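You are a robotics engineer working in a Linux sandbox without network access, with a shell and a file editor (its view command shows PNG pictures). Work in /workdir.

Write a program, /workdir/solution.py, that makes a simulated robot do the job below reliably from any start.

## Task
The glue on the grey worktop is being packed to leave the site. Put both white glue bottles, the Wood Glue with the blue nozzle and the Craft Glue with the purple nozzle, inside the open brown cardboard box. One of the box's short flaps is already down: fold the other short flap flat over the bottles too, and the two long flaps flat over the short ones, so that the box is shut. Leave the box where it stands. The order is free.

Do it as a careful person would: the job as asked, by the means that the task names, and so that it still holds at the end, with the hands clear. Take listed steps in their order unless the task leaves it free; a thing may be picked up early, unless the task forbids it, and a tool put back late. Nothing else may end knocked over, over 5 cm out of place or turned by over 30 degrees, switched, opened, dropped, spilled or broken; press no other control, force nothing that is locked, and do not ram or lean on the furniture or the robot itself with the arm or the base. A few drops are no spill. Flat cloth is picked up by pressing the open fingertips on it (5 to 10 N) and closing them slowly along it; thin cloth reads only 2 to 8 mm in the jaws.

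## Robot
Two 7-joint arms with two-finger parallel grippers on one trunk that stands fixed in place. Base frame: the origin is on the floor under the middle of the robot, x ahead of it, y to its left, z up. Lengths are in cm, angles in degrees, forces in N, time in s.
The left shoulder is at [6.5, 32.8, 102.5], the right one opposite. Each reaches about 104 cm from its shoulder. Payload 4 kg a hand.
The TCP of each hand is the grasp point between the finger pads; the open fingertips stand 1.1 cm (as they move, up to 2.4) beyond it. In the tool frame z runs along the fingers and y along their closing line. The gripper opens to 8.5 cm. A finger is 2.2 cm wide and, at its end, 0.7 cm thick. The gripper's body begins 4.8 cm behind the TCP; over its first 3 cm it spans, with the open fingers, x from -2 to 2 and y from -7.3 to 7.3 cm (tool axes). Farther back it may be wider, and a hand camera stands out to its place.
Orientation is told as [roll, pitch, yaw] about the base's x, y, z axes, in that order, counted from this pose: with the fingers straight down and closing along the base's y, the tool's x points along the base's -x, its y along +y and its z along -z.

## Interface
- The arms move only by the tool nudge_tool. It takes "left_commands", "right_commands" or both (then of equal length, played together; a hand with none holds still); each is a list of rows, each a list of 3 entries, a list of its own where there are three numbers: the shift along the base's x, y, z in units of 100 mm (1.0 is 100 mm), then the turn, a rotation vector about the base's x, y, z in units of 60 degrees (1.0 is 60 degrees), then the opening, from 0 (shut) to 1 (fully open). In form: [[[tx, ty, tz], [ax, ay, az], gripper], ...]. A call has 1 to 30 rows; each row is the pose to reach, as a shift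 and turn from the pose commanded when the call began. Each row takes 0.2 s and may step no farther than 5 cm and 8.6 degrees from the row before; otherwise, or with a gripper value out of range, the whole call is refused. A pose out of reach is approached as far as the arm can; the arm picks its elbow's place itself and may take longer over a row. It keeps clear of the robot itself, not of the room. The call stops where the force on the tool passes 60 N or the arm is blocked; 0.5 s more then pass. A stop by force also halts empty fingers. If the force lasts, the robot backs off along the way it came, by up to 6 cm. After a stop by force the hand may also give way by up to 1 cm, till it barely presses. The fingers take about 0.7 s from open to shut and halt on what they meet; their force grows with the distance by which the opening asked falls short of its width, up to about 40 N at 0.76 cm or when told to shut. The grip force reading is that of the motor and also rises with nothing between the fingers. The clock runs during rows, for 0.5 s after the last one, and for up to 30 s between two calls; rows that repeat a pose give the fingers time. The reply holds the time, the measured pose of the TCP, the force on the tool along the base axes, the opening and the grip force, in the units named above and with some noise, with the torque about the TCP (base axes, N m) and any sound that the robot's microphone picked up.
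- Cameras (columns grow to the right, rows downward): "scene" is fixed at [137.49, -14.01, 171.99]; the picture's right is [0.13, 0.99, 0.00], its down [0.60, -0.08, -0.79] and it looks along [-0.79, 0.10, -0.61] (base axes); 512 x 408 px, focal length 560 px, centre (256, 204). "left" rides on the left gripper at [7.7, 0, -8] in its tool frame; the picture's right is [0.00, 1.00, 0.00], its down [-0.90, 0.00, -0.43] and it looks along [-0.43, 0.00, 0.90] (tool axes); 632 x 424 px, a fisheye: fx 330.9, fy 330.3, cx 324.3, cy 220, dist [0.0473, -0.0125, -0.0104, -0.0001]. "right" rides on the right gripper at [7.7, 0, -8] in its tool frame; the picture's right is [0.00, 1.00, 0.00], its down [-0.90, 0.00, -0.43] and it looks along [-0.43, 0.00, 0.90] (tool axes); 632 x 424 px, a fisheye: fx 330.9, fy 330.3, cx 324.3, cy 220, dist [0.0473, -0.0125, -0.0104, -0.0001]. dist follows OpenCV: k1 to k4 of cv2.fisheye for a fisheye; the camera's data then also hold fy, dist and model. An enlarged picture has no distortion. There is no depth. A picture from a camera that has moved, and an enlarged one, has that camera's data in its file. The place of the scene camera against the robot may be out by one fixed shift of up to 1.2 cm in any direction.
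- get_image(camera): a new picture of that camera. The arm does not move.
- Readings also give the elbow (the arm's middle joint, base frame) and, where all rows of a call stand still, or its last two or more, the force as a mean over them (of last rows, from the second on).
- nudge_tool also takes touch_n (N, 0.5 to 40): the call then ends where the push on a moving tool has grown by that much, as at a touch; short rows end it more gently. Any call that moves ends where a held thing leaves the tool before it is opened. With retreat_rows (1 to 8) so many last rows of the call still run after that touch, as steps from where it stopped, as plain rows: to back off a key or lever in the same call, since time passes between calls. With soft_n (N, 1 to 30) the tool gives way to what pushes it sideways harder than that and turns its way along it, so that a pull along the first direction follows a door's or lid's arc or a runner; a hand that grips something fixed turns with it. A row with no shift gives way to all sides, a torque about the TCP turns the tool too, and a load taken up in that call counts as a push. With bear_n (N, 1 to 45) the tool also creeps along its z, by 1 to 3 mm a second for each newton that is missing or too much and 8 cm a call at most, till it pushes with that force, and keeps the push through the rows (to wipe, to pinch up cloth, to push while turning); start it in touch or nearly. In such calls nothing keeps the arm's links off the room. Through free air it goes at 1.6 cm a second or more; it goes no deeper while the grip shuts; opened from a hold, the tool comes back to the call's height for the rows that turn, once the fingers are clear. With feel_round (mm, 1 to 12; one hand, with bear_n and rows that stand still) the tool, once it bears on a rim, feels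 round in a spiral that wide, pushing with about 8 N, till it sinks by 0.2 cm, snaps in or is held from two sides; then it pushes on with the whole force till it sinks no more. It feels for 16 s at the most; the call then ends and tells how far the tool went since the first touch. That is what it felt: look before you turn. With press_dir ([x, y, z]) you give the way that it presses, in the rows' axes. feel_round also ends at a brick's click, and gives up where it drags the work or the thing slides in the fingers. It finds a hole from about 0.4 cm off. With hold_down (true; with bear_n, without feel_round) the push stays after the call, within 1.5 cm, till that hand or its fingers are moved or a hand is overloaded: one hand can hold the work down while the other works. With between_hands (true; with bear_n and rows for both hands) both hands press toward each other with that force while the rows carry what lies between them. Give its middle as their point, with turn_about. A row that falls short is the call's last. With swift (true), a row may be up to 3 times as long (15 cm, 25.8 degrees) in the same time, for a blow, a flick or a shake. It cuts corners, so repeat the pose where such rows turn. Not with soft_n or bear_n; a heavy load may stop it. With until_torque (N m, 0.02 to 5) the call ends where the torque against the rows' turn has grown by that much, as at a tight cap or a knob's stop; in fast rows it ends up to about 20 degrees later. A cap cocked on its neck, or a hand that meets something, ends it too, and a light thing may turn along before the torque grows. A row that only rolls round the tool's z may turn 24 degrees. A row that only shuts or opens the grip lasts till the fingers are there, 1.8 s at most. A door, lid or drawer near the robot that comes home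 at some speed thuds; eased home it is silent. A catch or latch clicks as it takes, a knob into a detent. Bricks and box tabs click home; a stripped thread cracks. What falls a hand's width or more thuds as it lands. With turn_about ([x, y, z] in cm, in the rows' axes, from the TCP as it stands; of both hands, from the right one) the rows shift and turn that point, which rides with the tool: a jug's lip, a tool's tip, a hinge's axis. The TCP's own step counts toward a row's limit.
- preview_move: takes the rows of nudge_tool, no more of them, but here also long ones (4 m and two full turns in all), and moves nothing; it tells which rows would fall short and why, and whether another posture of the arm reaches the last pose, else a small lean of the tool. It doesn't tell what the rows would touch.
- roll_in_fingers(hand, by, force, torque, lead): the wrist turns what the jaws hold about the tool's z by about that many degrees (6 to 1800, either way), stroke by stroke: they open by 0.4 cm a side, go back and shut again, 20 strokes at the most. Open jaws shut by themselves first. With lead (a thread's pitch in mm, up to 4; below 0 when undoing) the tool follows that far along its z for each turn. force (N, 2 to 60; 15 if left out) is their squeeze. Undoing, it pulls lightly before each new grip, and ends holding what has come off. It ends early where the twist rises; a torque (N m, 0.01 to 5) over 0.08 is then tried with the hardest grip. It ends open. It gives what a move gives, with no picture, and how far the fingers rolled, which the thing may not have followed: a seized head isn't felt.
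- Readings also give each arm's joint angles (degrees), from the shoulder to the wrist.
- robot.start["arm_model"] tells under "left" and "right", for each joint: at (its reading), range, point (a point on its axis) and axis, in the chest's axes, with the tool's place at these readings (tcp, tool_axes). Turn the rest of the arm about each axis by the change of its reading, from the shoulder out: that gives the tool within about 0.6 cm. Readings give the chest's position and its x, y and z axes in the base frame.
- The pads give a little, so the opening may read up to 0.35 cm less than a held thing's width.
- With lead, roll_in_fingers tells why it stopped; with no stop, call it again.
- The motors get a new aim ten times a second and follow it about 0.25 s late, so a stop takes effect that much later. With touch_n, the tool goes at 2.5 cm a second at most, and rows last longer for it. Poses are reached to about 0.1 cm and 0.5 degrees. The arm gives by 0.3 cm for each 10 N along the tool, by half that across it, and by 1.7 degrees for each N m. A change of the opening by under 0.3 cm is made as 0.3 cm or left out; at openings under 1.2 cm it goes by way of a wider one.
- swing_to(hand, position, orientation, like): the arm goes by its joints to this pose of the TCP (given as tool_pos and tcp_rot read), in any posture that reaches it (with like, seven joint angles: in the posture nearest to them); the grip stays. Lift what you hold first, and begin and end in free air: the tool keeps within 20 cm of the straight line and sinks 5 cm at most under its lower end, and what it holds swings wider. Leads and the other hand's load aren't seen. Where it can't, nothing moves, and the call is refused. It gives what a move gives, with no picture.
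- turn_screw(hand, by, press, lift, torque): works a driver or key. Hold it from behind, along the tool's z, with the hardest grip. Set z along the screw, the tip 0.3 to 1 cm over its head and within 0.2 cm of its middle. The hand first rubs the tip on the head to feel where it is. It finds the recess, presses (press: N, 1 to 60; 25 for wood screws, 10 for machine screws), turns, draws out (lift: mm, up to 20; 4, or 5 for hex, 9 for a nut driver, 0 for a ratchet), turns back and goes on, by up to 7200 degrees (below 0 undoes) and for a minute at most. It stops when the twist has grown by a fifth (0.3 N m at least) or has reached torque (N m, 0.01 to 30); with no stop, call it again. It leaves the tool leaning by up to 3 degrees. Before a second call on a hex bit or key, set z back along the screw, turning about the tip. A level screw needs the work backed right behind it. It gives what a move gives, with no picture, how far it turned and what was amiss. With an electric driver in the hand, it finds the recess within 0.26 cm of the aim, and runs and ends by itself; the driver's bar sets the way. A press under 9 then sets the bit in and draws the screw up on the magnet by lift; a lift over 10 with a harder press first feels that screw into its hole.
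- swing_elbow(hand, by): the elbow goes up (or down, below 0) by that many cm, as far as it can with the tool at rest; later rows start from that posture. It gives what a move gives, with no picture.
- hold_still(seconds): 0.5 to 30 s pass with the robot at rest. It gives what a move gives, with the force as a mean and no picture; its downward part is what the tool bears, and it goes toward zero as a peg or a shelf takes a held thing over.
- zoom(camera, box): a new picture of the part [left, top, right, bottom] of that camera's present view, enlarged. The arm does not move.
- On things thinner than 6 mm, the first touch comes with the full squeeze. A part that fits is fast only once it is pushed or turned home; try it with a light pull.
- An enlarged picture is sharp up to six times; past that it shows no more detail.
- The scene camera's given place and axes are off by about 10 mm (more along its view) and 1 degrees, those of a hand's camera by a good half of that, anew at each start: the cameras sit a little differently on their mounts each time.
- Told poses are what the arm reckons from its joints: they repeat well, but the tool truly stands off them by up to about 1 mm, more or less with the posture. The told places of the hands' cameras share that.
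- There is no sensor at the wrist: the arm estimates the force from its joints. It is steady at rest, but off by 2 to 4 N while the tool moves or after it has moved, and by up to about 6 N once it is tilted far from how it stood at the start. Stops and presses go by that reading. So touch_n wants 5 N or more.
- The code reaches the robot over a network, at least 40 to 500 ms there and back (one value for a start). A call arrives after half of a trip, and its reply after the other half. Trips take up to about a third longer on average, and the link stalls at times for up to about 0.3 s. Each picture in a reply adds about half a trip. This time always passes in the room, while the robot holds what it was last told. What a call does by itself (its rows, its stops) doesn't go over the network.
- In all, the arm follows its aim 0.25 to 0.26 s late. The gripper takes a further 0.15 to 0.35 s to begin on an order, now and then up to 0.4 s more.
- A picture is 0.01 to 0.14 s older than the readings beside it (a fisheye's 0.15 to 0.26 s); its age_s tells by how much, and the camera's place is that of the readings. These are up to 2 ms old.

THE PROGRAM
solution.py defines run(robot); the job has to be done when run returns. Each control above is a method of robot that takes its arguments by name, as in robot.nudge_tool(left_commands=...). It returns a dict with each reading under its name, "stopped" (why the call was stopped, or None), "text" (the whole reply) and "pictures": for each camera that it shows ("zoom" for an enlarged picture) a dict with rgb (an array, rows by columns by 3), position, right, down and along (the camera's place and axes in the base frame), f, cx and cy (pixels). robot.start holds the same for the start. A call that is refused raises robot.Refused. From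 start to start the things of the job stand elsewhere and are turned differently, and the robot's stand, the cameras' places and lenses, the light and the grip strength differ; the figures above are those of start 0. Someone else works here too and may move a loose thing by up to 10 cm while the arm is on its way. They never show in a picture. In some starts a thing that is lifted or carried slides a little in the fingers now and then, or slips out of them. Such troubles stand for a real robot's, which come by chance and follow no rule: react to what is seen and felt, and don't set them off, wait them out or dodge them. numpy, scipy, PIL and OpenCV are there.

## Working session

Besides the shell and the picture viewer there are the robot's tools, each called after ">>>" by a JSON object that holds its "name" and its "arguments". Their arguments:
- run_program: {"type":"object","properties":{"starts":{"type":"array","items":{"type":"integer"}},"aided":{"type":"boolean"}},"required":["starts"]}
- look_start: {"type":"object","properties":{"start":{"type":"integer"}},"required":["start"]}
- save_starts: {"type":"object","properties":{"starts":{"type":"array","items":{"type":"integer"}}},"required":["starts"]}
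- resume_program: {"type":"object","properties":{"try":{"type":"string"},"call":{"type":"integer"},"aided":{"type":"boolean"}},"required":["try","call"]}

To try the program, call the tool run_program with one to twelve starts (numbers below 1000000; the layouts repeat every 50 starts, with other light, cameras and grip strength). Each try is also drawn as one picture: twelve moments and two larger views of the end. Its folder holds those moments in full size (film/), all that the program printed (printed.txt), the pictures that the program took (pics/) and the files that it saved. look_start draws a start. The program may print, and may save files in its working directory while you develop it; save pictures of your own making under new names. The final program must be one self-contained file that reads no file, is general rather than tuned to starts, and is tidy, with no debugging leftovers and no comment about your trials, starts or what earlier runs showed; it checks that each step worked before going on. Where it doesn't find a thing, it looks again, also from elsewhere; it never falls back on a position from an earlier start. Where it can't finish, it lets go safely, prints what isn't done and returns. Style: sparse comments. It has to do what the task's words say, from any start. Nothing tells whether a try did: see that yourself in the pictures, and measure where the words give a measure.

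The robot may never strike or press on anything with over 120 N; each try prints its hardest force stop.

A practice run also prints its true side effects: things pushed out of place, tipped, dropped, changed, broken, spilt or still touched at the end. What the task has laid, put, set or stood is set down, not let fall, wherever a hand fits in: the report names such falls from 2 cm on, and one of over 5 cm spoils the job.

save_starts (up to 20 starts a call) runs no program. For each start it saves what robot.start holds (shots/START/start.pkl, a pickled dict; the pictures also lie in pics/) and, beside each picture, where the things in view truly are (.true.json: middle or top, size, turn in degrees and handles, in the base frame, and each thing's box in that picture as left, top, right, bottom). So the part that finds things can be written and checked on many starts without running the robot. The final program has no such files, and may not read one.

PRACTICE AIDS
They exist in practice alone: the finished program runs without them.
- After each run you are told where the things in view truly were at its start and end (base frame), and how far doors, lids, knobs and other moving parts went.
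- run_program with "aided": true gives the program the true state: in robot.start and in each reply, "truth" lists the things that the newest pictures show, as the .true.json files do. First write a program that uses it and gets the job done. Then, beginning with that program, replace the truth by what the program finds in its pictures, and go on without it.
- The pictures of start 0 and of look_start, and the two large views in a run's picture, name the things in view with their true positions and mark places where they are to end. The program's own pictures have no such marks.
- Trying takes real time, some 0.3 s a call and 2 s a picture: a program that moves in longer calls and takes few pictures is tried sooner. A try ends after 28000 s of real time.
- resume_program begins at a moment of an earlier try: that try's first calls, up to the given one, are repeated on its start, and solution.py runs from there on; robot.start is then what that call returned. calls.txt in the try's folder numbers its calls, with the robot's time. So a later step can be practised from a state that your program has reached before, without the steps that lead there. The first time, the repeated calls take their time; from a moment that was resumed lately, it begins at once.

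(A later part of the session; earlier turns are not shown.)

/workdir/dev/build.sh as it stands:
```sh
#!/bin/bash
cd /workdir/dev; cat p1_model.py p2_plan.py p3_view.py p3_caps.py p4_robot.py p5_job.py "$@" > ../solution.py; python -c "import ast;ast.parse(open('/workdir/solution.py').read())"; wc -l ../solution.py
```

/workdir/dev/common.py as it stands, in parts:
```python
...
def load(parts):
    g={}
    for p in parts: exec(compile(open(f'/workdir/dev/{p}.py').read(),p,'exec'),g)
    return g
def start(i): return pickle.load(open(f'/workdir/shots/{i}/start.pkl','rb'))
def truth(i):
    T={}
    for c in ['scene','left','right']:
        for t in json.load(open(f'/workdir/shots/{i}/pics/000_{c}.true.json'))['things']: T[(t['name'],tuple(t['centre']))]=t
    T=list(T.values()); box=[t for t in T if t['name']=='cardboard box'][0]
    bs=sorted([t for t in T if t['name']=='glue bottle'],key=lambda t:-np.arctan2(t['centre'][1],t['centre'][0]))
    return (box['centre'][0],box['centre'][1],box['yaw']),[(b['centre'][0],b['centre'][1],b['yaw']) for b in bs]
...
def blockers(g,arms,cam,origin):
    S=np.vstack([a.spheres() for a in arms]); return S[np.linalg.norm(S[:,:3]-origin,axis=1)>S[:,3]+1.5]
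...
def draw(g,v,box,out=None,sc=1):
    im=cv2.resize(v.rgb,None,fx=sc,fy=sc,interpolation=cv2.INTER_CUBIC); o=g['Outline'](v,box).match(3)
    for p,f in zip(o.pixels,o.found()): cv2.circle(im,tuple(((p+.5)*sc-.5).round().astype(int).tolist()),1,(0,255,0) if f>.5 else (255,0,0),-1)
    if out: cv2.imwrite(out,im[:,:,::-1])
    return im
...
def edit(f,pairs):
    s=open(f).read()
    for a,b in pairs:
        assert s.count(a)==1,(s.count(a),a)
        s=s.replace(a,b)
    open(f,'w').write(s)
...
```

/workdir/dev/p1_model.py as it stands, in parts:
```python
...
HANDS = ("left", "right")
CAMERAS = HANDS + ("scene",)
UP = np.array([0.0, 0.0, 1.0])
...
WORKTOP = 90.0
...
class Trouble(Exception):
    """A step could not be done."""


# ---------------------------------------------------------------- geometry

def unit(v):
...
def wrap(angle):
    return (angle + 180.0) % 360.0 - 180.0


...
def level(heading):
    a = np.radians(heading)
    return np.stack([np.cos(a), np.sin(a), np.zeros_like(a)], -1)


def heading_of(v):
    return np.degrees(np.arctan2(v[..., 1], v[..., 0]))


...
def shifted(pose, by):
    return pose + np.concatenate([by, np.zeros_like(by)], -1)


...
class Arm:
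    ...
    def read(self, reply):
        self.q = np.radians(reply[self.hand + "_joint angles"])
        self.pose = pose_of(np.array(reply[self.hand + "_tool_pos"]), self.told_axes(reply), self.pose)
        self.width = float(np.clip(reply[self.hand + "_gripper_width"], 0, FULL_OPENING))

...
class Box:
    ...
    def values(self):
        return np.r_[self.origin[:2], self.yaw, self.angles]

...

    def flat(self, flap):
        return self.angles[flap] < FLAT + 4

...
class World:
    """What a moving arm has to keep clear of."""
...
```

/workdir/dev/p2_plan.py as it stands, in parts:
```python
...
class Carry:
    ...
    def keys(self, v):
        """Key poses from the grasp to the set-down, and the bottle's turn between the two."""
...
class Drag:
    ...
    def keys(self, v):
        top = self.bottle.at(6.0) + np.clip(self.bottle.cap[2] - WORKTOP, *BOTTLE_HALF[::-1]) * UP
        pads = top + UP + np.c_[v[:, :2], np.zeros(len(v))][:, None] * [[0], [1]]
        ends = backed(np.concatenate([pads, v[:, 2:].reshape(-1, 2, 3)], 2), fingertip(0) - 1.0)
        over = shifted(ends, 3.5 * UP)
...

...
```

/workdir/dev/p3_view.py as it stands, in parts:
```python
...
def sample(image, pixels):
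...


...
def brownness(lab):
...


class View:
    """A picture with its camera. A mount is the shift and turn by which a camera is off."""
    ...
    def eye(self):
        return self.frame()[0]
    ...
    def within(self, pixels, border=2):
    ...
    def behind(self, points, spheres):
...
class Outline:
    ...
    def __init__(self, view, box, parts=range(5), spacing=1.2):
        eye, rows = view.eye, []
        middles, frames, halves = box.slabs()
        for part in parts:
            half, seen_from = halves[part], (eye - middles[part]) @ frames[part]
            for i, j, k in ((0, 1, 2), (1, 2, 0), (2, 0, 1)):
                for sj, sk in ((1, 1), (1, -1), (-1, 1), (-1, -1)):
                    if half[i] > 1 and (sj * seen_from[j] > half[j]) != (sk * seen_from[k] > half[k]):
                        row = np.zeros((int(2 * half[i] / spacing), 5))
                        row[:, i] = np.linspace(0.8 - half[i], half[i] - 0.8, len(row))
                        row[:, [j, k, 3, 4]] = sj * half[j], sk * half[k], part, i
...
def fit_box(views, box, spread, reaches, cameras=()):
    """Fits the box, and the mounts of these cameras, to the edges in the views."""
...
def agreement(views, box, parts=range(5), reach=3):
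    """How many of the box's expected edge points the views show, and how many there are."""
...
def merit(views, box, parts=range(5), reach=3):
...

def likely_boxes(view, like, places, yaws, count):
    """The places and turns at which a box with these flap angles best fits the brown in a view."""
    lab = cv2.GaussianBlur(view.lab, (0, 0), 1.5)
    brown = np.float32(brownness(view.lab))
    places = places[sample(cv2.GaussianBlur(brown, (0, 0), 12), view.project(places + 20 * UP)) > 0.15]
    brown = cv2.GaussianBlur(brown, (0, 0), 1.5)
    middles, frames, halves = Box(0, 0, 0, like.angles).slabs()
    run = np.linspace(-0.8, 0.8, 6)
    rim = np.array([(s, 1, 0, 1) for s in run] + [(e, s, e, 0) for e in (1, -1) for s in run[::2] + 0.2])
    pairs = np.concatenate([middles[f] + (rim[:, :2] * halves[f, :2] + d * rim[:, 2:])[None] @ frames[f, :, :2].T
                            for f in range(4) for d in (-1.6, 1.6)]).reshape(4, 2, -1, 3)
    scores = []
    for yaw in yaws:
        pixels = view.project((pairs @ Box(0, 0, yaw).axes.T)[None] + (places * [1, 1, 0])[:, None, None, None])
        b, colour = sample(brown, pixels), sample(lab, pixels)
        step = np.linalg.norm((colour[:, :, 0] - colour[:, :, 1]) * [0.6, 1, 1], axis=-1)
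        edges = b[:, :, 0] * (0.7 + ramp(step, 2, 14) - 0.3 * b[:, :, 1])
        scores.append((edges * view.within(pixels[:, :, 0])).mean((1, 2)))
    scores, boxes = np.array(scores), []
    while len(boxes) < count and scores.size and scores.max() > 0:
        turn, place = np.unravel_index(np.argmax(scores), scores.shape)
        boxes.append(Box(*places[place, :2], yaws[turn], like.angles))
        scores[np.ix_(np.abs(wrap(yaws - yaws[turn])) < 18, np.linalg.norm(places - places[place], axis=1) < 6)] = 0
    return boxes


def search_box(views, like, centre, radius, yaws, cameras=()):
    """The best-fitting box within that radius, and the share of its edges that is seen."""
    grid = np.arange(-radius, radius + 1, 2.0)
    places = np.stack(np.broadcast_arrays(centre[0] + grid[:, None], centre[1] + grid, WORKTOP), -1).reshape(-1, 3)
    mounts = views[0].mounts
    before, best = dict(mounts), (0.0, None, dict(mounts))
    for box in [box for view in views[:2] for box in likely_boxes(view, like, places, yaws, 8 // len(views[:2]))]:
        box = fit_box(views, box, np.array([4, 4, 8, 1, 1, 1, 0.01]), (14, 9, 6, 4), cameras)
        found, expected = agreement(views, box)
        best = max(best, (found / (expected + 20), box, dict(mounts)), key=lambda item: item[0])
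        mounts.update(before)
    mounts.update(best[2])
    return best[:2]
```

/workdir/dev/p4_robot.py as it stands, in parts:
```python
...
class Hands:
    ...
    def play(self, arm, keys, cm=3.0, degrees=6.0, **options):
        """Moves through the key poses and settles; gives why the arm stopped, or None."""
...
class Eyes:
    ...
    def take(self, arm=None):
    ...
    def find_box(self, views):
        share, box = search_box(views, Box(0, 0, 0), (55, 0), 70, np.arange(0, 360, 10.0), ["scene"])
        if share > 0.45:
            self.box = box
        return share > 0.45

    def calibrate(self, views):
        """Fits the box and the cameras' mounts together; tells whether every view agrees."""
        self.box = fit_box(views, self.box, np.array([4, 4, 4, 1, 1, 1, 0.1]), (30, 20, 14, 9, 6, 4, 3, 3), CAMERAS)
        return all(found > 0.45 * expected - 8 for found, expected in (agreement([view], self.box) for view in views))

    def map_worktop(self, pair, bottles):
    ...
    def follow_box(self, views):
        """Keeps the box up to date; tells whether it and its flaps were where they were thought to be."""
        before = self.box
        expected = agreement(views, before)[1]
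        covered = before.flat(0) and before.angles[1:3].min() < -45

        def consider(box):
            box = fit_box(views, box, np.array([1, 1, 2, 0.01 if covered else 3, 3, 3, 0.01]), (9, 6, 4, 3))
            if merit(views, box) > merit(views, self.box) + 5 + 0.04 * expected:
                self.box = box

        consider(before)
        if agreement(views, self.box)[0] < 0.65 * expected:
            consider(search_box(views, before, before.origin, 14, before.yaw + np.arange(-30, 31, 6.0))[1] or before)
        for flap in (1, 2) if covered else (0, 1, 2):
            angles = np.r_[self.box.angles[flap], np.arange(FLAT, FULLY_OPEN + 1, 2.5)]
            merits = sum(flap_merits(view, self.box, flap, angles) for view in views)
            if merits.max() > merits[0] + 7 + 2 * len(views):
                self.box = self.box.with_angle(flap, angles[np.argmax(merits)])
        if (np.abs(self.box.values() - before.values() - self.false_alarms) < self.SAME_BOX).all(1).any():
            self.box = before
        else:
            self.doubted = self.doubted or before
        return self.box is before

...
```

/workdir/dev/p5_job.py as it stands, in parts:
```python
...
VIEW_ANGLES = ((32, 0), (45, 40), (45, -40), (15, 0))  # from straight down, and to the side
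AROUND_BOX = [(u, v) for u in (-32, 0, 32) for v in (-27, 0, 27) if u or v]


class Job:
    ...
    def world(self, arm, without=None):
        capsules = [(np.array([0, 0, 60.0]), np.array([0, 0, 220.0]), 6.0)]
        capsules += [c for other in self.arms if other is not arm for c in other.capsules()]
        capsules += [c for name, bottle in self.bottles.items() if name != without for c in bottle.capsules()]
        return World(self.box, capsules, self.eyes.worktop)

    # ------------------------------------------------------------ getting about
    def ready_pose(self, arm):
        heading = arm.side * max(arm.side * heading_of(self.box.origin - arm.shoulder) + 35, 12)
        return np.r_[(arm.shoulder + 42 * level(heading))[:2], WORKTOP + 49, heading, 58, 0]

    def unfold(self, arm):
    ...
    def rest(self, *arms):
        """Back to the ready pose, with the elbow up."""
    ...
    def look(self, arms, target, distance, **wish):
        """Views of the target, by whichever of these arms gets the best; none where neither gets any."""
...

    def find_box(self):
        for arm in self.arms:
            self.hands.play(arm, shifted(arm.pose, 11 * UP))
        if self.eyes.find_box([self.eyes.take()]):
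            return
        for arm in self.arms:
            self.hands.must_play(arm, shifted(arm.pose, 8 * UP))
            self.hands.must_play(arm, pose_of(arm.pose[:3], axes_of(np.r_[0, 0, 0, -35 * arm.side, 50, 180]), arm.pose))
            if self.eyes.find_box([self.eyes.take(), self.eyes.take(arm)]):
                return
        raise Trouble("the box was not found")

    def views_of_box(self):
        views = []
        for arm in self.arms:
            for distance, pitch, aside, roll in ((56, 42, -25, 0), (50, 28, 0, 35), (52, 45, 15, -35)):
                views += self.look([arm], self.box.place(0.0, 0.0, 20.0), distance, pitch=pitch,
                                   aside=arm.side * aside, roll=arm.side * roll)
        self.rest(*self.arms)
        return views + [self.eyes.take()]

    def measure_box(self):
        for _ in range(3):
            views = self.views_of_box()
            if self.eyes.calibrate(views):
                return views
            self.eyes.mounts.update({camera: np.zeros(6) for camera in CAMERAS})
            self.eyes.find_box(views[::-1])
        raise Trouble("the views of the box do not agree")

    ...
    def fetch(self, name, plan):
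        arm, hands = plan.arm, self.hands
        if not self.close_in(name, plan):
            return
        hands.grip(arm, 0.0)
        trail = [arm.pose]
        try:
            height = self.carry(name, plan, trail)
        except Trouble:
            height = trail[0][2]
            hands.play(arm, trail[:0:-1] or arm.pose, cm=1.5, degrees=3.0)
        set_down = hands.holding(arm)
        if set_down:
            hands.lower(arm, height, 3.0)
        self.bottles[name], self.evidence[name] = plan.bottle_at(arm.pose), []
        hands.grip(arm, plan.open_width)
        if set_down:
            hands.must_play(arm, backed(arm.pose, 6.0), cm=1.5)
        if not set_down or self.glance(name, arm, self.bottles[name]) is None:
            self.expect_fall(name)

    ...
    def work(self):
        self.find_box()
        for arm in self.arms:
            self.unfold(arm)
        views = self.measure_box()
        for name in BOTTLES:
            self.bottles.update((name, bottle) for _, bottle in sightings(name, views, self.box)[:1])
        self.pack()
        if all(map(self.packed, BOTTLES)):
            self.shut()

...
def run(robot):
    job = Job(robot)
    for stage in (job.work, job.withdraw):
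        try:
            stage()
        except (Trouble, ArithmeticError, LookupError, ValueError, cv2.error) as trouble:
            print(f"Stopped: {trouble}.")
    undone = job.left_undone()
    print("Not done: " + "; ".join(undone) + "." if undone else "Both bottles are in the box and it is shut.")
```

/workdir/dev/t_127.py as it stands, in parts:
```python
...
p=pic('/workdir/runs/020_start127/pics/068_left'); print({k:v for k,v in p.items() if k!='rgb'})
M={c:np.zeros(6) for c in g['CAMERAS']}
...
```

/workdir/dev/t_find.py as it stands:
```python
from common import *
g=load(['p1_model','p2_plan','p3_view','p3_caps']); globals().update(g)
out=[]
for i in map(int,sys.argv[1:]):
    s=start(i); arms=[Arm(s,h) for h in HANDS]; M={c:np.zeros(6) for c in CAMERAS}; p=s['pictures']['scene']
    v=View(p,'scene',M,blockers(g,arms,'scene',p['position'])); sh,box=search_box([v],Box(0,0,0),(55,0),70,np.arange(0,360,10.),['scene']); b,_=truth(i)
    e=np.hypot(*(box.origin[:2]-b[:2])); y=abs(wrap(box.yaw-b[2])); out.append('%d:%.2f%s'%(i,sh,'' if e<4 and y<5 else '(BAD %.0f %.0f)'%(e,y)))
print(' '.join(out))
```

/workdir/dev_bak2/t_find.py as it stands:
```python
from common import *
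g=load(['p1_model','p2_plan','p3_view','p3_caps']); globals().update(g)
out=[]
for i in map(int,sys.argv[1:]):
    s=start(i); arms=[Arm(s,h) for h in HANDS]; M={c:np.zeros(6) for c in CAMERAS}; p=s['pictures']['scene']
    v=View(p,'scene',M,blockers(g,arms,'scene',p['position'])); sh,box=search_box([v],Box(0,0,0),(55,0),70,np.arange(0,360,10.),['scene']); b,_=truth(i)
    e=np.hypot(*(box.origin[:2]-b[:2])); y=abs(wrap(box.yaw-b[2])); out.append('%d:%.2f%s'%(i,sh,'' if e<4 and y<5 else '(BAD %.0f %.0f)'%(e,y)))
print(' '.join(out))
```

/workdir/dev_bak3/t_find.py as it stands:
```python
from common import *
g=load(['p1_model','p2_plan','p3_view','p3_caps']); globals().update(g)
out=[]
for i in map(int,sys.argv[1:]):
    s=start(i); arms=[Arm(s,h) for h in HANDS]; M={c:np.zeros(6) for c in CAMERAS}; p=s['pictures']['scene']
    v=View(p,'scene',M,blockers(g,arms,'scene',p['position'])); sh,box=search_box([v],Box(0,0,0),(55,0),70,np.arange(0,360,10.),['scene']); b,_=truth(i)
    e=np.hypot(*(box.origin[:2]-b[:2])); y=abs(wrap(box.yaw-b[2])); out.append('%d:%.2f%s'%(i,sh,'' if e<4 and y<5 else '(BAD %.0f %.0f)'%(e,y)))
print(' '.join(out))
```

>>> {"name": "save_starts", "arguments": {"starts": [300,301,318,319,320,321,322,323,324,325,326,327,328,329,330,332,333,334,335,336]}}

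```text
shots/300: start.pkl, pics/000_scene.true.json, pics/000_right.true.json, pics/000_left.true.json
shots/301: start.pkl, pics/000_scene.true.json, pics/000_right.true.json, pics/000_left.true.json
shots/318: start.pkl, pics/000_scene.true.json, pics/000_right.true.json, pics/000_left.true.json
shots/319: start.pkl, pics/000_scene.true.json, pics/000_right.true.json, pics/000_left.true.json
shots/320: start.pkl, pics/000_scene.true.json, pics/000_right.true.json, pics/000_left.true.json
shots/321: start.pkl, pics/000_scene.true.json, pics/000_right.true.json, pics/000_left.true.json
shots/322: start.pkl, pics/000_scene.true.json, pics/000_right.true.json, pics/000_left.true.json
shots/323: start.pkl, pics/000_scene.true.json, pics/000_right.true.json, pics/000_left.true.json
shots/324: start.pkl, pics/000_scene.true.json, pics/000_right.true.json, pics/000_left.true.json
shots/325: start.pkl, pics/000_scene.true.json, pics/000_right.true.json, pics/000_left.true.json
shots/326: start.pkl, pics/000_scene.true.json, pics/000_right.true.json, pics/000_left.true.json
shots/327: start.pkl, pics/000_scene.true.json, pics/000_right.true.json, pics/000_left.true.json
shots/328: start.pkl, pics/000_scene.true.json, pics/000_right.true.json, pics/000_left.true.json
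shots/329: start.pkl, pics/000_scene.true.json, pics/000_right.true.json, pics/000_left.true.json
shots/330: start.pkl, pics/000_scene.true.json, pics/000_right.true.json, pics/000_left.true.json
shots/332: start.pkl, pics/000_scene.true.json, pics/000_right.true.json, pics/000_left.true.json
shots/333: start.pkl, pics/000_scene.true.json, pics/000_right.true.json, pics/000_left.true.json
shots/334: start.pkl, pics/000_scene.true.json, pics/000_right.true.json, pics/000_left.true.json
shots/335: start.pkl, pics/000_scene.true.json, pics/000_right.true.json, pics/000_left.true.json
shots/336: start.pkl, pics/000_scene.true.json, pics/000_right.true.json, pics/000_left.true.json
```

>>> {"name": "save_starts", "arguments": {"starts": [337,338,339,340,341,342,343,344,345,346,347,348,349,367,375,381,417,425,467,481]}}

```text
shots/337: start.pkl, pics/000_scene.true.json, pics/000_right.true.json, pics/000_left.true.json
shots/338: start.pkl, pics/000_scene.true.json, pics/000_right.true.json, pics/000_left.true.json
shots/339: start.pkl, pics/000_scene.true.json, pics/000_right.true.json, pics/000_left.true.json
shots/340: start.pkl, pics/000_scene.true.json, pics/000_right.true.json, pics/000_left.true.json
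shots/341: start.pkl, pics/000_scene.true.json, pics/000_right.true.json, pics/000_left.true.json
shots/342: start.pkl, pics/000_scene.true.json, pics/000_right.true.json, pics/000_left.true.json
shots/343: start.pkl, pics/000_scene.true.json, pics/000_right.true.json, pics/000_left.true.json
shots/344: start.pkl, pics/000_scene.true.json, pics/000_right.true.json, pics/000_left.true.json
shots/345: start.pkl, pics/000_scene.true.json, pics/000_right.true.json, pics/000_left.true.json
shots/346: start.pkl, pics/000_scene.true.json, pics/000_right.true.json, pics/000_left.true.json
shots/347: start.pkl, pics/000_scene.true.json, pics/000_right.true.json, pics/000_left.true.json
shots/348: start.pkl, pics/000_scene.true.json, pics/000_right.true.json, pics/000_left.true.json
shots/349: start.pkl, pics/000_scene.true.json, pics/000_right.true.json, pics/000_left.true.json
shots/367: start.pkl, pics/000_scene.true.json, pics/000_right.true.json, pics/000_left.true.json
shots/375: start.pkl, pics/000_scene.true.json, pics/000_right.true.json, pics/000_left.true.json
shots/381: start.pkl, pics/000_scene.true.json, pics/000_right.true.json, pics/000_left.true.json
shots/417: start.pkl, pics/000_scene.true.json, pics/000_right.true.json, pics/000_left.true.json
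shots/425: start.pkl, pics/000_scene.true.json, pics/000_right.true.json, pics/000_left.true.json
shots/467: start.pkl, pics/000_scene.true.json, pics/000_right.true.json, pics/000_left.true.json
shots/481: start.pkl, pics/000_scene.true.json, pics/000_right.true.json, pics/000_left.true.json
```

```bash
cd /workdir/dev; ids=$(ls ../shots | sort -n | awk '$1>=50'); a=$(echo $ids | tr ' ' '\n' | awk 'NR%2'); b=$(echo $ids | tr ' ' '\n' | awk 'NR%2==0'); (python t_find.py $a > /tmp/a.txt &) ; python t_find.py $b; sleep 5; cat /tmp/a.txt; python t_find.py $(seq 0 49)
```

```text
300:0.89 302:0.89 304:0.87 306:0.87 308:0.84 310:0.87 312:0.88 314:0.88 316:0.85 318:0.90 320:0.88 322:0.87 324:0.88 326:0.89 328:0.90 330:0.85(BAD 5 1) 332:0.88 334:0.89 336:0.89 338:0.87 340:0.88 342:0.86 344:0.87 346:0.88 348:0.82 367:0.84 381:0.83 425:0.91 467:0.87 531:0.82
231:0.83 301:0.86 303:0.80 305:0.87 307:0.31(BAD 77 27) 309:0.88 311:0.87 313:0.90 315:0.75 317:0.84 319:0.89 321:0.88 323:0.72 325:0.88 327:0.81 329:0.87 331:0.88 333:0.87 335:0.84 337:0.84 339:0.83 341:0.89 343:0.87 345:0.88 347:0.85 349:0.87 375:0.87 417:0.89 431:0.89 481:0.88
0:0.85 1:0.88 2:0.85 3:0.86 4:0.88 5:0.88 6:0.78 7:0.79 8:0.80 9:0.83 10:0.86 11:0.87 12:0.77 13:0.90 14:0.90 15:0.86 16:0.88 17:0.86 18:0.89 19:0.86 20:0.89 21:0.89 22:0.87 23:0.84 24:0.89 25:0.85 26:0.88 27:0.81 28:0.90 29:0.86 30:0.81 31:0.87 32:0.84 33:0.89 34:0.91 35:0.86 36:0.88 37:0.86 38:0.84 39:0.77 40:0.88 41:0.88 42:0.82 43:0.87 44:0.82 45:0.83 46:0.82 47:0.85 48:0.89 49:0.83
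```

```bash
cd /workdir/dev; python - <<'EOF'
import cv2,numpy as np
ims=[cv2.imread(f'/workdir/shots/{i}/pics/000_{c}.png') for i,c in((307,'scene'),(330,'scene'),(307,'left'),(307,'right'))]
ims=[cv2.resize(m,(512,408)) if k<2 else cv2.resize(m,(512,344)) for k,m in enumerate(ims)]
cv2.imwrite('/tmp/m.png',np.vstack([np.hstack(ims[:2]),np.hstack(ims[2:])]))
from common import *
for i in (307,330): print(truth(i), start(i)['pictures']['scene']['position'])
print(start(307)['pictures']['scene'].keys())
EOF
```

```text
((73.0, 5.0, 180.0), [(63.1, 31.8, -121.0), (55.7, -24.4, 32.0)]) [ -8.3 102.2 220.8]
((68.3, 10.3, -66.0), [(59.3, 53.9, -99.0), (57.0, -44.0, 35.0)]) [ 101.2 -107.5  187. ]
dict_keys(['position', 'right', 'down', 'along', 'f', 'cx', 'cy', 'age_s', 'rgb'])
```

View /tmp/m.png

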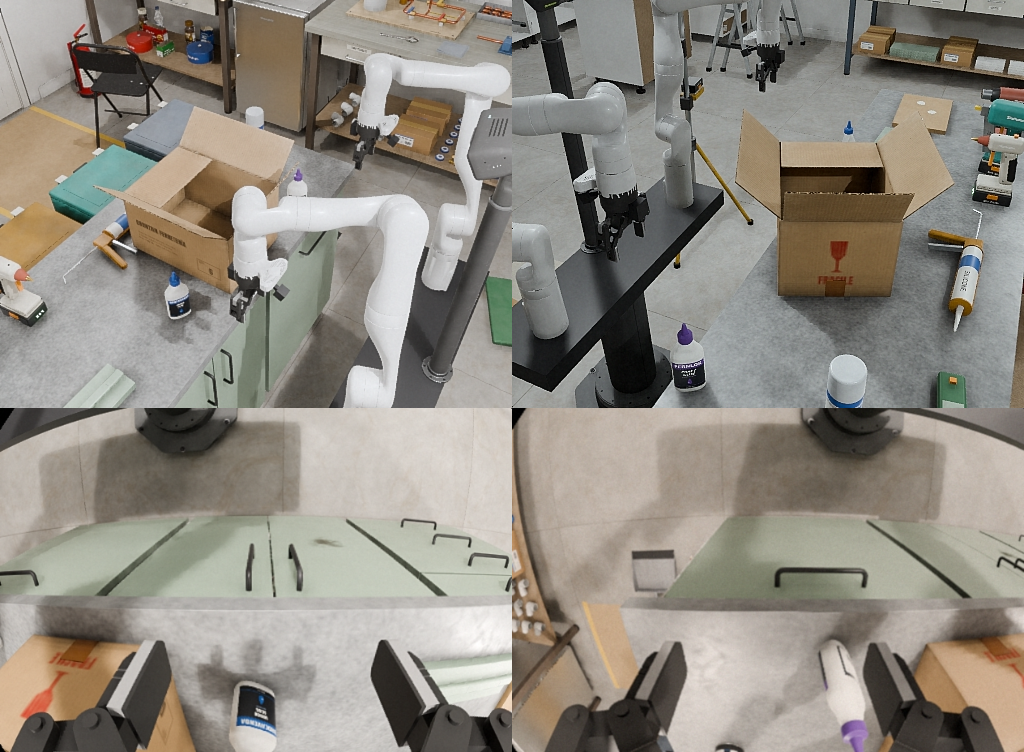

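```bash
cd /workdir/dev; cat > t_307.py <<'EOF'
from common import *
g=load(['p1_model','p2_plan','p3_view','p3_caps']); globals().update(g)
i=int(sys.argv[1])
s=start(i); arms=[Arm(s,h) for h in HANDS]; M={c:np.zeros(6) for c in CAMERAS}; p=s['pictures']['scene']
v=View(p,'scene',M,blockers(g,arms,'scene',p['position'])); b,_=truth(i); print(b)
grid=np.arange(-70,71,2.); places=np.stack(np.broadcast_arrays(55+grid[:,None],grid,WORKTOP),-1).reshape(-1,3)
t=time.time()
for k,box in enumerate(likely_boxes(v,Box(0,0,0),places,np.arange(0,360,10.),24)):
    f=fit_box([v],box,np.array([4,4,8,1,1,1,.01]),(14,9,6,4),['scene']); a,e=agreement([v],f); M['scene']=np.zeros(6)
    print(k,box.values()[:3],f.values()[:3],'%.2f %.0f'%(a/(e+20),e))
print(time.time()-t)
f=fit_box([v],Box(*b),np.array([4,4,8,1,1,1,.01]),(14,9,6,4),['scene']); print('true',f.values(),agreement([v],f))
im=draw(g,v,f); br=np.uint8(brownness(v.lab)*255)
cv2.imwrite('/tmp/m.png',np.hstack([im[:,:,::-1],cv2.cvtColor(br,cv2.COLOR_GRAY2BGR)]))
EOF
python t_307.py 307
```

```text
(73.0, 5.0, 180.0)
0 [ 95. -60. 280.] [ 95.2 -60.5 273.9] 0.23 216
1 [101. -64. 190.] [ 99.5 -64.1 194.5] 0.22 201
2 [ 75. -52.  20.] [ 73.3 -48.5  28. ] 0.18 176
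3 [101. -64. 300.] [101.6 -64.8 295.3] 0.21 194
4 [101. -64. 120.] [101.1 -63.9 116. ] 0.22 193
5 [ 99. -58. 260.] [ 98.  -60.  268.1] 0.25 215
6 [101. -64. 230.] [100.8 -64.5 229.4] 0.21 203
7 [ 95. -60. 200.] [ 98.4 -68.2 206.7] 0.31 180
8 [ 75. -54.  60.] [ 76.3 -55.5  60.9] 0.15 174
9 [ 95. -58. 240.] [ 96.2 -56.9 242.5] 0.21 208
10 [ 93. -58. 180.] [ 91.4 -58.9 187.4] 0.27 192
11 [ 77. -52. 140.] [ 78.  -50.6 141.2] 0.18 176
12 [ 77. -58.  30.] [ 76.8 -56.3  31.9] 0.22 178
13 [ 91. -54. 210.] [ 93.2 -57.4 206.7] 0.26 189
14 [ 73. -14. 200.] [ 73.3 -15.1 200.4] 0.25 146
15 [103. -56. 170.] [100.4 -57.8 171.1] 0.20 183
16 [ 41. -50. 110.] [ 40.5 -49.3 108.3] 0.21 93
17 [ 83. -66.  60.] [ 83.9 -65.9  61.4] 0.21 178
18 [ 45. -48. 210.] [ 44.  -47.7 205.8] 0.17 89
19 [ 69. -44.  30.] [ 68.6 -48.3  39.5] 0.18 150
20 [ 99. -66.  20.] [ 98.  -67.2  27.3] 0.27 178
21 [ 79. -60.  60.] [ 79.7 -59.8  59. ] 0.19 184
22 [ 99. -64. 170.] [100.5 -64.8 169.2] 0.21 182
23 [ 75. -54. 320.] [ 76.4 -53.8 312.8] 0.17 194
1.9658632278442383
true [ 73.    4.1 180.1  30.1  45.1  44.9 -90. ] (np.float64(118.36576867170128), np.float64(150.0))
```

View /tmp/m.png

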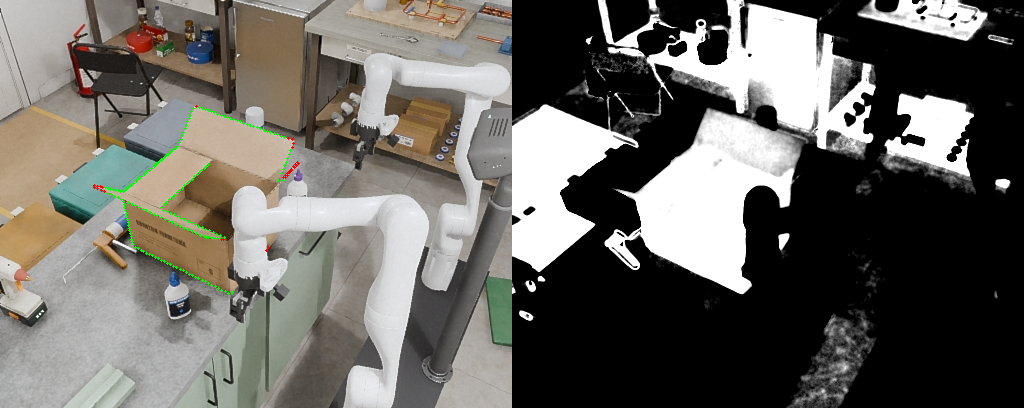

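```bash
cd /workdir/dev; python - <<'EOF'
from common import edit
edit('p3_view.py',[
("        eye, rows = view.eye, []\n","        eye, rows = view.eye, [np.zeros((0, 5))]\n"),
("""    brown = cv2.GaussianBlur(brown, (0, 0), 1.5)
    middles""","""    brown = cv2.GaussianBlur(brown, (0, 0), 1.5)
    rays = view.rays(np.mgrid[:view.size[1]:4, :view.size[0]:4][::-1].transpose(1, 2, 0))
    at_flaps = view.eye + rays * (WORKTOP + 28 - view.eye[2]) / np.minimum(rays[..., 2:], -0.1)
    unhidden = np.float32(~view.behind(at_flaps, view.robot_spheres))
    middles"""),
("""        scores.append((edges * view.within(pixels[:, :, 0])).mean((1, 2)))
""","""        shown = sample(unhidden, pixels[:, :, 0] / 4) * view.within(pixels[:, :, 0])
        scores.append((edges * shown).sum((1, 2)) / (shown.sum((1, 2)) + 20))
"""),
("""        scores[np.ix_(np.abs(wrap(yaws - yaws[turn])) < 18, np.linalg.norm(places - places[place], axis=1) < 6)] = 0
""","""        apart = np.linalg.norm(places - places[place], axis=1)
        scores[np.ix_(np.abs(wrap(yaws - yaws[turn])) < 18, apart < 6)] = 0
        scores[:, apart < 20] *= 0.95
"""),
])
EOF
cat > t_rank.py <<'EOF'
from common import *
g=load(['p1_model','p2_plan','p3_view','p3_caps']); globals().update(g)
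grid=np.arange(-70,71,2.); places=np.stack(np.broadcast_arrays(55+grid[:,None],grid,WORKTOP),-1).reshape(-1,3); out=[]; wrong=[]
for i in map(int,sys.argv[1:]):
    s=start(i); arms=[Arm(s,h) for h in HANDS]; M={c:np.zeros(6) for c in CAMERAS}; p=s['pictures']['scene']
    v=View(p,'scene',M,blockers(g,arms,'scene',p['position'])); b,_=truth(i); first=None; bad=0; good=0
    for k,box in enumerate(likely_boxes(v,Box(0,0,0),places,np.arange(0,360,10.),16)+[Box(b[0],b[1],b[2]+180)]):
        f=fit_box([v],box,np.array([4,4,8,1,1,1,.01]),(14,9,6,4),['scene']); a,e=agreement([v],f); M['scene']=np.zeros(6); sh=a/(e+20)
        if np.hypot(*(f.origin[:2]-b[:2]))<6 and abs(wrap(f.yaw-b[2]))<6:
            good=max(good,sh)
            if first is None and sh>.62: first=k
        else: bad=max(bad,sh)
    wrong.append(bad)
    if first!=0 or bad>.62 or good<.75: out.append('%d:#%s %.2f/%.2f'%(i,first,good,bad))
print(' '.join(out)); print('wrong shares',np.percentile(wrong,[10,50,90,100])*100)
EOF
ids=$(ls ../shots | sort -n); a=$(echo $ids | tr ' ' '\n' | awk 'NR%2'); b=$(echo $ids | tr ' ' '\n' | awk 'NR%2==0'); (python t_rank.py $a > /tmp/a.txt &) ; python t_rank.py $b; sleep 8; cat /tmp/a.txt; python t_127.py | grep -c Error
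```

```text
1:#0 0.88/0.69 3:#0 0.86/0.65 5:#0 0.88/0.70 7:#0 0.79/0.68 9:#0 0.83/0.68 11:#0 0.87/0.73 13:#0 0.90/0.77 15:#0 0.86/0.67 17:#0 0.86/0.74 19:#0 0.86/0.63 21:#0 0.89/0.69 23:#0 0.84/0.72 25:#0 0.85/0.71 27:#0 0.81/0.68 29:#0 0.86/0.73 31:#0 0.87/0.70 33:#0 0.89/0.67 35:#0 0.86/0.73 37:#0 0.86/0.70 43:#0 0.87/0.71 45:#0 0.83/0.69 49:#0 0.83/0.63 300:#0 0.89/0.68 302:#0 0.89/0.69 304:#0 0.87/0.67 306:#0 0.87/0.66 308:#0 0.84/0.65 310:#0 0.87/0.70 312:#0 0.88/0.66 314:#0 0.88/0.78 316:#0 0.85/0.66 318:#0 0.90/0.69 320:#0 0.88/0.74 322:#0 0.87/0.66 324:#0 0.88/0.69 326:#0 0.89/0.77 328:#0 0.90/0.78 330:#0 0.85/0.68 332:#0 0.88/0.72 334:#0 0.89/0.78 336:#0 0.89/0.69 340:#0 0.88/0.69 342:#0 0.86/0.75 346:#0 0.88/0.74 348:#0 0.82/0.65 367:#0 0.84/0.74 381:#1 0.83/0.72 425:#0 0.91/0.76 467:#0 0.87/0.72 531:#0 0.82/0.66
wrong shares [63.3 68.8 75.6 78.5]
0:#0 0.85/0.63 2:#0 0.85/0.71 4:#0 0.88/0.66 8:#0 0.80/0.62 10:#0 0.86/0.72 12:#0 0.76/0.63 14:#0 0.90/0.78 16:#0 0.88/0.68 18:#0 0.89/0.72 20:#0 0.89/0.77 22:#0 0.87/0.76 24:#0 0.89/0.83 26:#0 0.88/0.74 28:#0 0.90/0.84 30:#0 0.81/0.65 32:#0 0.84/0.66 34:#0 0.91/0.84 36:#0 0.88/0.69 38:#0 0.84/0.67 42:#0 0.82/0.68 46:#0 0.82/0.71 48:#0 0.89/0.81 231:#0 0.83/0.65 301:#0 0.86/0.64 303:#0 0.80/0.66 305:#0 0.87/0.74 307:#8 0.70/0.61 309:#0 0.88/0.67 311:#0 0.87/0.71 313:#0 0.90/0.76 315:#0 0.75/0.54 317:#0 0.84/0.72 319:#0 0.89/0.65 321:#0 0.88/0.69 323:#0 0.72/0.58 325:#0 0.88/0.75 327:#0 0.81/0.62 329:#0 0.87/0.68 331:#0 0.88/0.69 333:#0 0.87/0.70 335:#0 0.84/0.71 337:#0 0.84/0.66 339:#0 0.83/0.68 341:#0 0.89/0.71 343:#0 0.87/0.71 345:#0 0.88/0.67 347:#0 0.85/0.69 349:#0 0.86/0.71 375:#0 0.87/0.73 417:#0 0.89/0.73 431:#0 0.89/0.72 481:#0 0.88/0.73
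wrong shares [61.6 69.3 76.6 84.4]
0
```

```bash
cd /workdir/dev; python - <<'EOF'
from common import edit
edit('p1_model.py',[
('''    """A step could not be done."""
''','''    """A step could not be done."""


SETBACKS = (Trouble, ArithmeticError, LookupError, ValueError, cv2.error)
'''),
("""    def flat(self, flap):
""","""    def end_for_end(self):
        return Box(*self.origin[:2], self.yaw + 180, self.angles[[0, 2, 1, 3]])

    def flat(self, flap):
"""),
])
s=open('p3_view.py').read()
a=s.index("def search_box(")
s=s[:a]+'''def best_box(views, boxes, cameras=()):
    """Fits each of these boxes; gives the share of the best one's edges that is seen, and that box."""
    mounts = views[0].mounts
    before, best = dict(mounts), (0.0, None, dict(mounts))
    for box in boxes:
        box = fit_box(views, box, np.array([4, 4, 8, 1, 1, 1, 0.01]), (14, 9, 6, 4), cameras)
        found, expected = agreement(views, box)
        best = max(best, (found / (expected + 20), box, dict(mounts)), key=lambda item: item[0])
        mounts.update(before)
    mounts.update(best[2])
    return best[:2]
'''
open('p3_view.py','w').write(s)
edit('p3_view.py',[
('''def likely_boxes(view, like, places, yaws, count):
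    """The places and turns at which a box with these flap angles best fits the brown in a view."""
''','''def likely_boxes(view, like, shift, turn, count):
    """Where a box, shifted and turned from this one by up to so much, best fits the brown in a view."""
    grid, yaws = np.arange(-shift, shift + 1, 2.0), like.yaw + np.arange(-turn, turn + 1, min(turn / 5, 10))
    places = like.origin + np.stack(np.broadcast_arrays(grid[:, None], grid, 0), -1).reshape(-1, 3)
'''),
("""        turn, place = np.unravel_index(np.argmax(scores), scores.shape)
        boxes.append(Box(*places[place, :2], yaws[turn], like.angles))
""","""        k, place = np.unravel_index(np.argmax(scores), scores.shape)
        boxes.append(Box(*places[place, :2], yaws[k], like.angles))
"""),
("np.abs(wrap(yaws - yaws[turn])) < 18","np.abs(wrap(yaws - yaws[k])) < 18"),
])
edit('p4_robot.py',[
("""        share, box = search_box(views, Box(0, 0, 0), (55, 0), 70, np.arange(0, 360, 10.0), ["scene"])
        if share > 0.45:
            self.box = box
        return share > 0.45
""","""        self.mounts.update({camera: np.zeros(6) for camera in CAMERAS})
        boxes = [box for view in views[:2] for box in likely_boxes(view, Box(55, 0, 0), 70, 180, 12)]
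        share, box = best_box(views, boxes, ["scene"])
        if share > 0.5:
            self.box = best_box(views, [box, box.end_for_end()], ["scene"])[1]
"""),
("""(30, 20, 14, 9, 6, 4, 3, 3), CAMERAS)
""","""(30, 20, 14, 9, 6, 4, 3, 3), CAMERAS)
        self.box = max(self.box, self.box.end_for_end(), key=lambda box: merit(views, box))
"""),
("""            consider(search_box(views, before, before.origin, 14, before.yaw + np.arange(-30, 31, 6.0))[1] or before)
""","""            boxes = [box for view in views[:2] for box in likely_boxes(view, before, 14, 30, 8 // len(views[:2]))]
            consider(best_box(views, boxes)[1] or before)
"""),
])
s=open('p5_job.py').read()
a=s.index("    def find_box(self):"); b=s.index("    def views_of_box(self):")
s=s[:a]+'''    def find_box(self):
        """Finds the box roughly, and brings the arms into their working postures."""
        first = self.eyes.take()
        for arm in self.arms:
            self.hands.play(arm, shifted(arm.pose, 11 * UP))
        self.eyes.find_box([self.eyes.take(), first])
        for arm in self.arms:
            self.unfold(arm)
        for heading, pitch in product((0, 30, -30, 60, -60), (45, 25)):
            if self.box is None:
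                views = self.look(self.arms, 72 * level(heading) + (WORKTOP + 20) * UP, 55, pitch=pitch)
                self.rest(*self.arms)
                self.eyes.find_box(views + [self.eyes.take()])
        if self.box is None:
            raise Trouble("the box was not found")

'''+s[b:]
open('p5_job.py','w').write(s)
edit('p5_job.py',[
("""AROUND_BOX = [(u, v) for u in (-32, 0, 32) for v in (-27, 0, 27) if u or v]
""","""AROUND_BOX = [(u, v) for u in (-32, 0, 32) for v in (-27, 0, 27) if u or v]
BOX_ZONE = [(*(np.outer([58, 110], way) + (WORKTOP + 21) * UP), 15.0) for way in level(np.arange(-90.0, 91, 12))]
"""),
("""        return World(self.box, capsules, self.eyes.worktop)
""","""        if self.box is None:  # keep above everywhere that it might be
            return World(Box(200, 0, 0), capsules + BOX_ZONE)
        return World(self.box, capsules, self.eyes.worktop)
"""),
("heading_of(self.box.origin - arm.shoulder) + 35, 12)","heading_of(self.world(arm).box.origin - arm.shoulder) + 35, 12)"),
("""            self.eyes.mounts.update({camera: np.zeros(6) for camera in CAMERAS})
            self.eyes.find_box(views[::-1])
""","""            self.eyes.find_box(views[::-1])
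"""),
("""        self.find_box()
        for arm in self.arms:
            self.unfold(arm)
""","""        self.find_box()
"""),
("""        except Trouble:
            height = trail[0][2]""","""        except SETBACKS:
            height = trail[0][2]"""),
("""            except Trouble:
                setbacks += 1
                if setbacks > 6:""","""            except SETBACKS:
                setbacks += 1
                if setbacks > 6:"""),
("""            except Trouble:
                setbacks += 1
                if setbacks > 4:""","""            except SETBACKS:
                setbacks += 1
                if setbacks > 4:"""),
("except (Trouble, ArithmeticError, LookupError, ValueError, cv2.error) as trouble:","except SETBACKS as trouble:"),
])
EOF
grep -n "search_box" *.py | cut -c1-110; cat mock.py | cut -c1-260; cat t_moved2.py | cut -c1-260; ls -d ../runs/*/rec.pkl | wc -l
```

```text
common.py:52:    sc,box=g['search_box']([first],g['Box'](0,0,0),(55,0),70,np.arange(0,360,10.),['scene'])
t_find.py:6:    v=View(p,'scene',M,blockers(g,arms,'scene',p['position'])); sh,box=search_box([v],Box(0,0,0),(
t_rough.py:7:    t=time.time(); sc,box=search_box([v],Box(0,0,0),(55,0),70,np.arange(0,360,10.),['scene'])
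"""kinematic mock: checks Job logic + planning on the 50 layouts; argv: slip prob, layouts"""
from common import *
import traceback
g=load(['p1_model','p2_plan','p3_view','p3_caps','p4_robot','p5_job']); globals().update(g)
class V:
    def __init__(s,arm): s.arm=arm; s.eye=arm.pose[:3]+axes_of(arm.pose)@[7.7,0,-8] if arm else np.array([137,-14,172.])
    def shows(s,p,box): return True
class R:
    class Refused(Exception): pass
    def __init__(s,i,p,seed):
        s.i=i; s.start=start(i); s.arms={h:Arm(s.start,h) for h in HANDS}; b,bs=truth(i); s.box=Box(*b); s.B={n:Bottle([*x[:2],104]) for n,x in zip(BOTTLES,bs)}
        s.held=None; s.t=0; s.p=p; s.rng=np.random.default_rng(seed+i); s.log=[]; s.cmd={h:(a.pose[:3].copy(),axes_of(a.pose)) for h,a in s.arms.items()}
    def reply(s,stop=None):
        r={'stopped':stop}
        for h,a in s.arms.items():
            p,A=(v[0] for v in a.forward(a.q[None])[:2]); r[h+'_tool_pos']=p; r[h+'_tcp_rot']=Rotation.from_matrix(A@FINGERS_DOWN).as_euler('xyz',degrees=True); r[h+'_joint angles']=np.degrees(a.q); r[h+'_gripper_width']=a.width
        return r
    def hold_still(s,seconds): return s.reply()
    def swing_elbow(s,hand,by): s.log.append('ELBOW'); return s.reply()
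    def swing_to(s,hand,position,orientation,like):
        a=s.arms[hand]; a.q=np.radians(like); s.cmd[hand]=tuple(v[0] for v in a.forward(a.q[None])[:2]); s.t+=2.5; return s.reply()
    def fall(s,n):
        f=s.B[n].at(7.); rng=s.rng; L=s.box.local(f); inside=(np.abs(L[:2])<BOX_HALF).all(); h=s.B[n].at(0.)[2]-90
        if s.B[n].standing() and h<5: s.B[n]=Bottle([*f[:2],104+.6*inside]); s.log.append('SLIP-stands'); return
        for k in range(500):
            d=level(rng.uniform(0,360)); mid=f+d*rng.uniform(0,1 if not s.B[n].standing() else 0)+d*rng.uniform(5,12)*(1 if s.B[n].standing() else .3)*(1+k/100); mid[2]=92.1+.6*inside; ax=level(heading_of(d)+rng.normal(0,25)); B=Bottle(mid+7*ax,ax)
            m=(np.abs(s.box.local(np.array([B.at(h) for h in(0,5,10,17)]))[:,:2])-BOX_HALF).max(1)
            if ((-m if inside else m)>[3.3,3.3,3.3,.5]).all() and Box(0,0,table_frame(s.i)).local(mid)[0]>52 and all(np.linalg.norm(o.at(2.)-B.at(x))>6.5 for m_,o in s.B.items() if m_!=n for x in(1,7,12)): break
        s.B[n]=B; v=mid-s.arms[s.held[1]].shoulder; s.log.append('SLIP-in' if inside else 'SLIP(r%.0f a%.0f gap%.0f)'%(np.hypot(*v[:2]),wrap(heading_of(ax)-heading_of(v)),(np.abs(s.box.local(mid)[:2])-BOX_HALF).max()))
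    def nudge_tool(s,touch_n=None,bear_n=None,press_dir=None,**kw):
        (k,rows),=kw.items(); h=k.split('_')[0]; a=s.arms[h]; p0,A0=s.cmd[h]; s.t+=.7; last=np.zeros(3),Rotation.identity(); assert len(rows)<=30
        for sh,tu,op in rows:
            rot=Rotation.from_rotvec(np.array(tu)*60,degrees=True); sh=np.array(sh)*10.
            assert np.linalg.norm(sh-last[0])<=5 and np.degrees((rot*last[1].inv()).magnitude())<=8.6; last=sh,rot
            p,A=p0+sh,rot.as_matrix()@A0; s.t+=.2
            for _ in range(3): a.q=np.clip(a.step(a.q[None],p,A[None])[0][0],*a.range.T)
            p,A=(v[0] for v in a.forward(a.q[None])[:2]); dp=p-s.cmd[h][0]; s.cmd[h]=p,A
            if bear_n:
                n=min(s.B,key=lambda n:np.linalg.norm(s.B[n].at(6.)-p)); s.B[n]=Bottle(s.B[n].cap+dp*[1,1,0],s.B[n].axis); continue
            if op>0:
                a.width=op*8.5
                if s.held and s.held[1]==h:
                    b=s.B[s.held[0]]; z=.6*s.box.holds(b.cap); ok=b.axis[2]>.98 and abs(b.cap[2]-104-z)<.6 or abs(b.axis[2])<.15 and b.at(7.)[2]<93+z
                    if not ok: s.log.append('DROPPED %s %s'%(b.cap,b.axis))
                    s.B[s.held[0]]=Bottle([*b.cap[:2],104+z]) if b.standing() else Bottle([*b.cap[:2],92.1+z],b.axis*[1,1,0]); s.held=None
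            elif not s.held and a.width>0:
                a.width=0
                for n,b in s.B.items():
                    if np.linalg.norm(b.cap-p)<2.5 or np.linalg.norm(b.at(7.)-p)<2.5: s.held=(n,h,(b.cap-p)@A,b.axis@A); a.width=2.9 if b.standing() else 6.6; s.slip=s.t+s.rng.uniform(2,10) if s.rng.random()<s.p else 1e9
            if s.held and s.held[1]==h:
                n=s.held[0]; b=s.B[n]=Bottle(p+A@s.held[2],A@s.held[3])
                if s.t>s.slip: s.fall(n); s.held=None; a.width=0; return s.reply('left the tool')
                if touch_n and min(b.at(0.)[2],b.at(7.)[2]-2.1)<90+.6*s.box.holds(b.cap)+.1: return s.reply('touch')
            elif touch_n==5 and (p[2]<96.3 or 110<p[2]<115.5): return s.reply('touch')
        return s.reply()
def go(i,p,seed):
    r=R(i,p,seed); job=Job(r); E=job.eyes; t=time.time()
    E.take=lambda arm=None: V(arm); E.calibrate=lambda v: True; E.follow_box=lambda v: True; E.settle_box=lambda v: None; E.map_worktop=lambda *a: None
    def fb(v): E.box=r.box; E.worktop=fake_worktop(g,i,r.box); return True
    E.find_box=fb; g['missing']=lambda *a: False; g['trued']=lambda b,v: b
    g['sightings']=lambda n,views,box: [(1.5,r.B[n])] if any(v.arm and np.linalg.norm(v.eye-r.B[n].cap)<(55 if len(views)<5 else 99) for v in views) else []
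    of,op,ot=job.fetch,job.push,Trouble.__init__
    def fetch(n,p): r.log.append('%s%s:%s%s%.0f/%.2f'%(n[0],p.arm.hand[0],'' if p.by_cap else 'up','' if p.into_box else 'STAGE',p.cost,p.fault)); of(n,p)
    def push(s): r.log.append('f%d%s%s>%.0f:%.0f/%.2f'%(s.flap,s.arm.hand[0],'' if not s.finger else '*',s.last,s.cost,s.fault) if s.fault>.7 or s.last>-90 else 'f%d'%s.flap); op(s)
    od=job.drag; job.drag=lambda n,p: (r.log.append('%s%s:DRAG%.0f/%.2f'%(n[0],p.arm.hand[0],p.cost,p.fault)),od(n,p))
    job.fetch,job.push=fetch,push; Trouble.__init__=lambda s,m: r.log.append('T['+m+']')
    if os.environ.get('NOSHUT'): job.shut=lambda: None; job.open_flaps=lambda: []
    try: job.work(); job.withdraw()
    except Trouble: pass
    except Exception: traceback.print_exc()
    print(i,'FAIL' if job.left_undone() else 'ok','%.0fs/%.0f'%(r.t,time.time()-t),' '.join(r.log),flush=True); return job,r
if __name__=='__main__':
    for i in sys.argv[2:]: go(int(i),float(sys.argv[1]),int(os.environ.get('S',0)))
from common import *
import re
names=set()
for d in sorted(glob.glob('/workdir/runs/01*_*')+glob.glob('/workdir/runs/02*_*')):
    if not os.path.exists(d+'/rec.pkl') or not os.path.exists(d+'/log.txt'): continue
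    run=os.path.basename(d); i=int(run.split('start')[1])%50; b,bs=truth(i); R=pickle.load(open(d+'/rec.pkl','rb')); L=open(d+'/log.txt').read(); out=[]
    for n,x in zip('WC',bs):
        m=re.search(r'\] %s[lr][-:].*\n.*keys call \d+ \[\[\s*(-?\d+)\s+(-?\d+)'%n,L)
        if m:
            e=min(np.hypot(int(m.group(1))-y[0],int(m.group(2))-y[1]) for y in bs)
            if e>2.2: out.append('%s %.1f'%(n,e))
    first={}
    for r in R:
        for t in r['truth']:
            names.add(t['name'])
            if 'centre' in t and t['name']!='glue bottle' and 'flap' not in t['name']:
                c=first.setdefault(t['name'],np.array(t['centre']))
                if np.linalg.norm(c-t['centre'])>1: out.append(t['name'])
    if out: print(run,set(out))
print(names)
51
```

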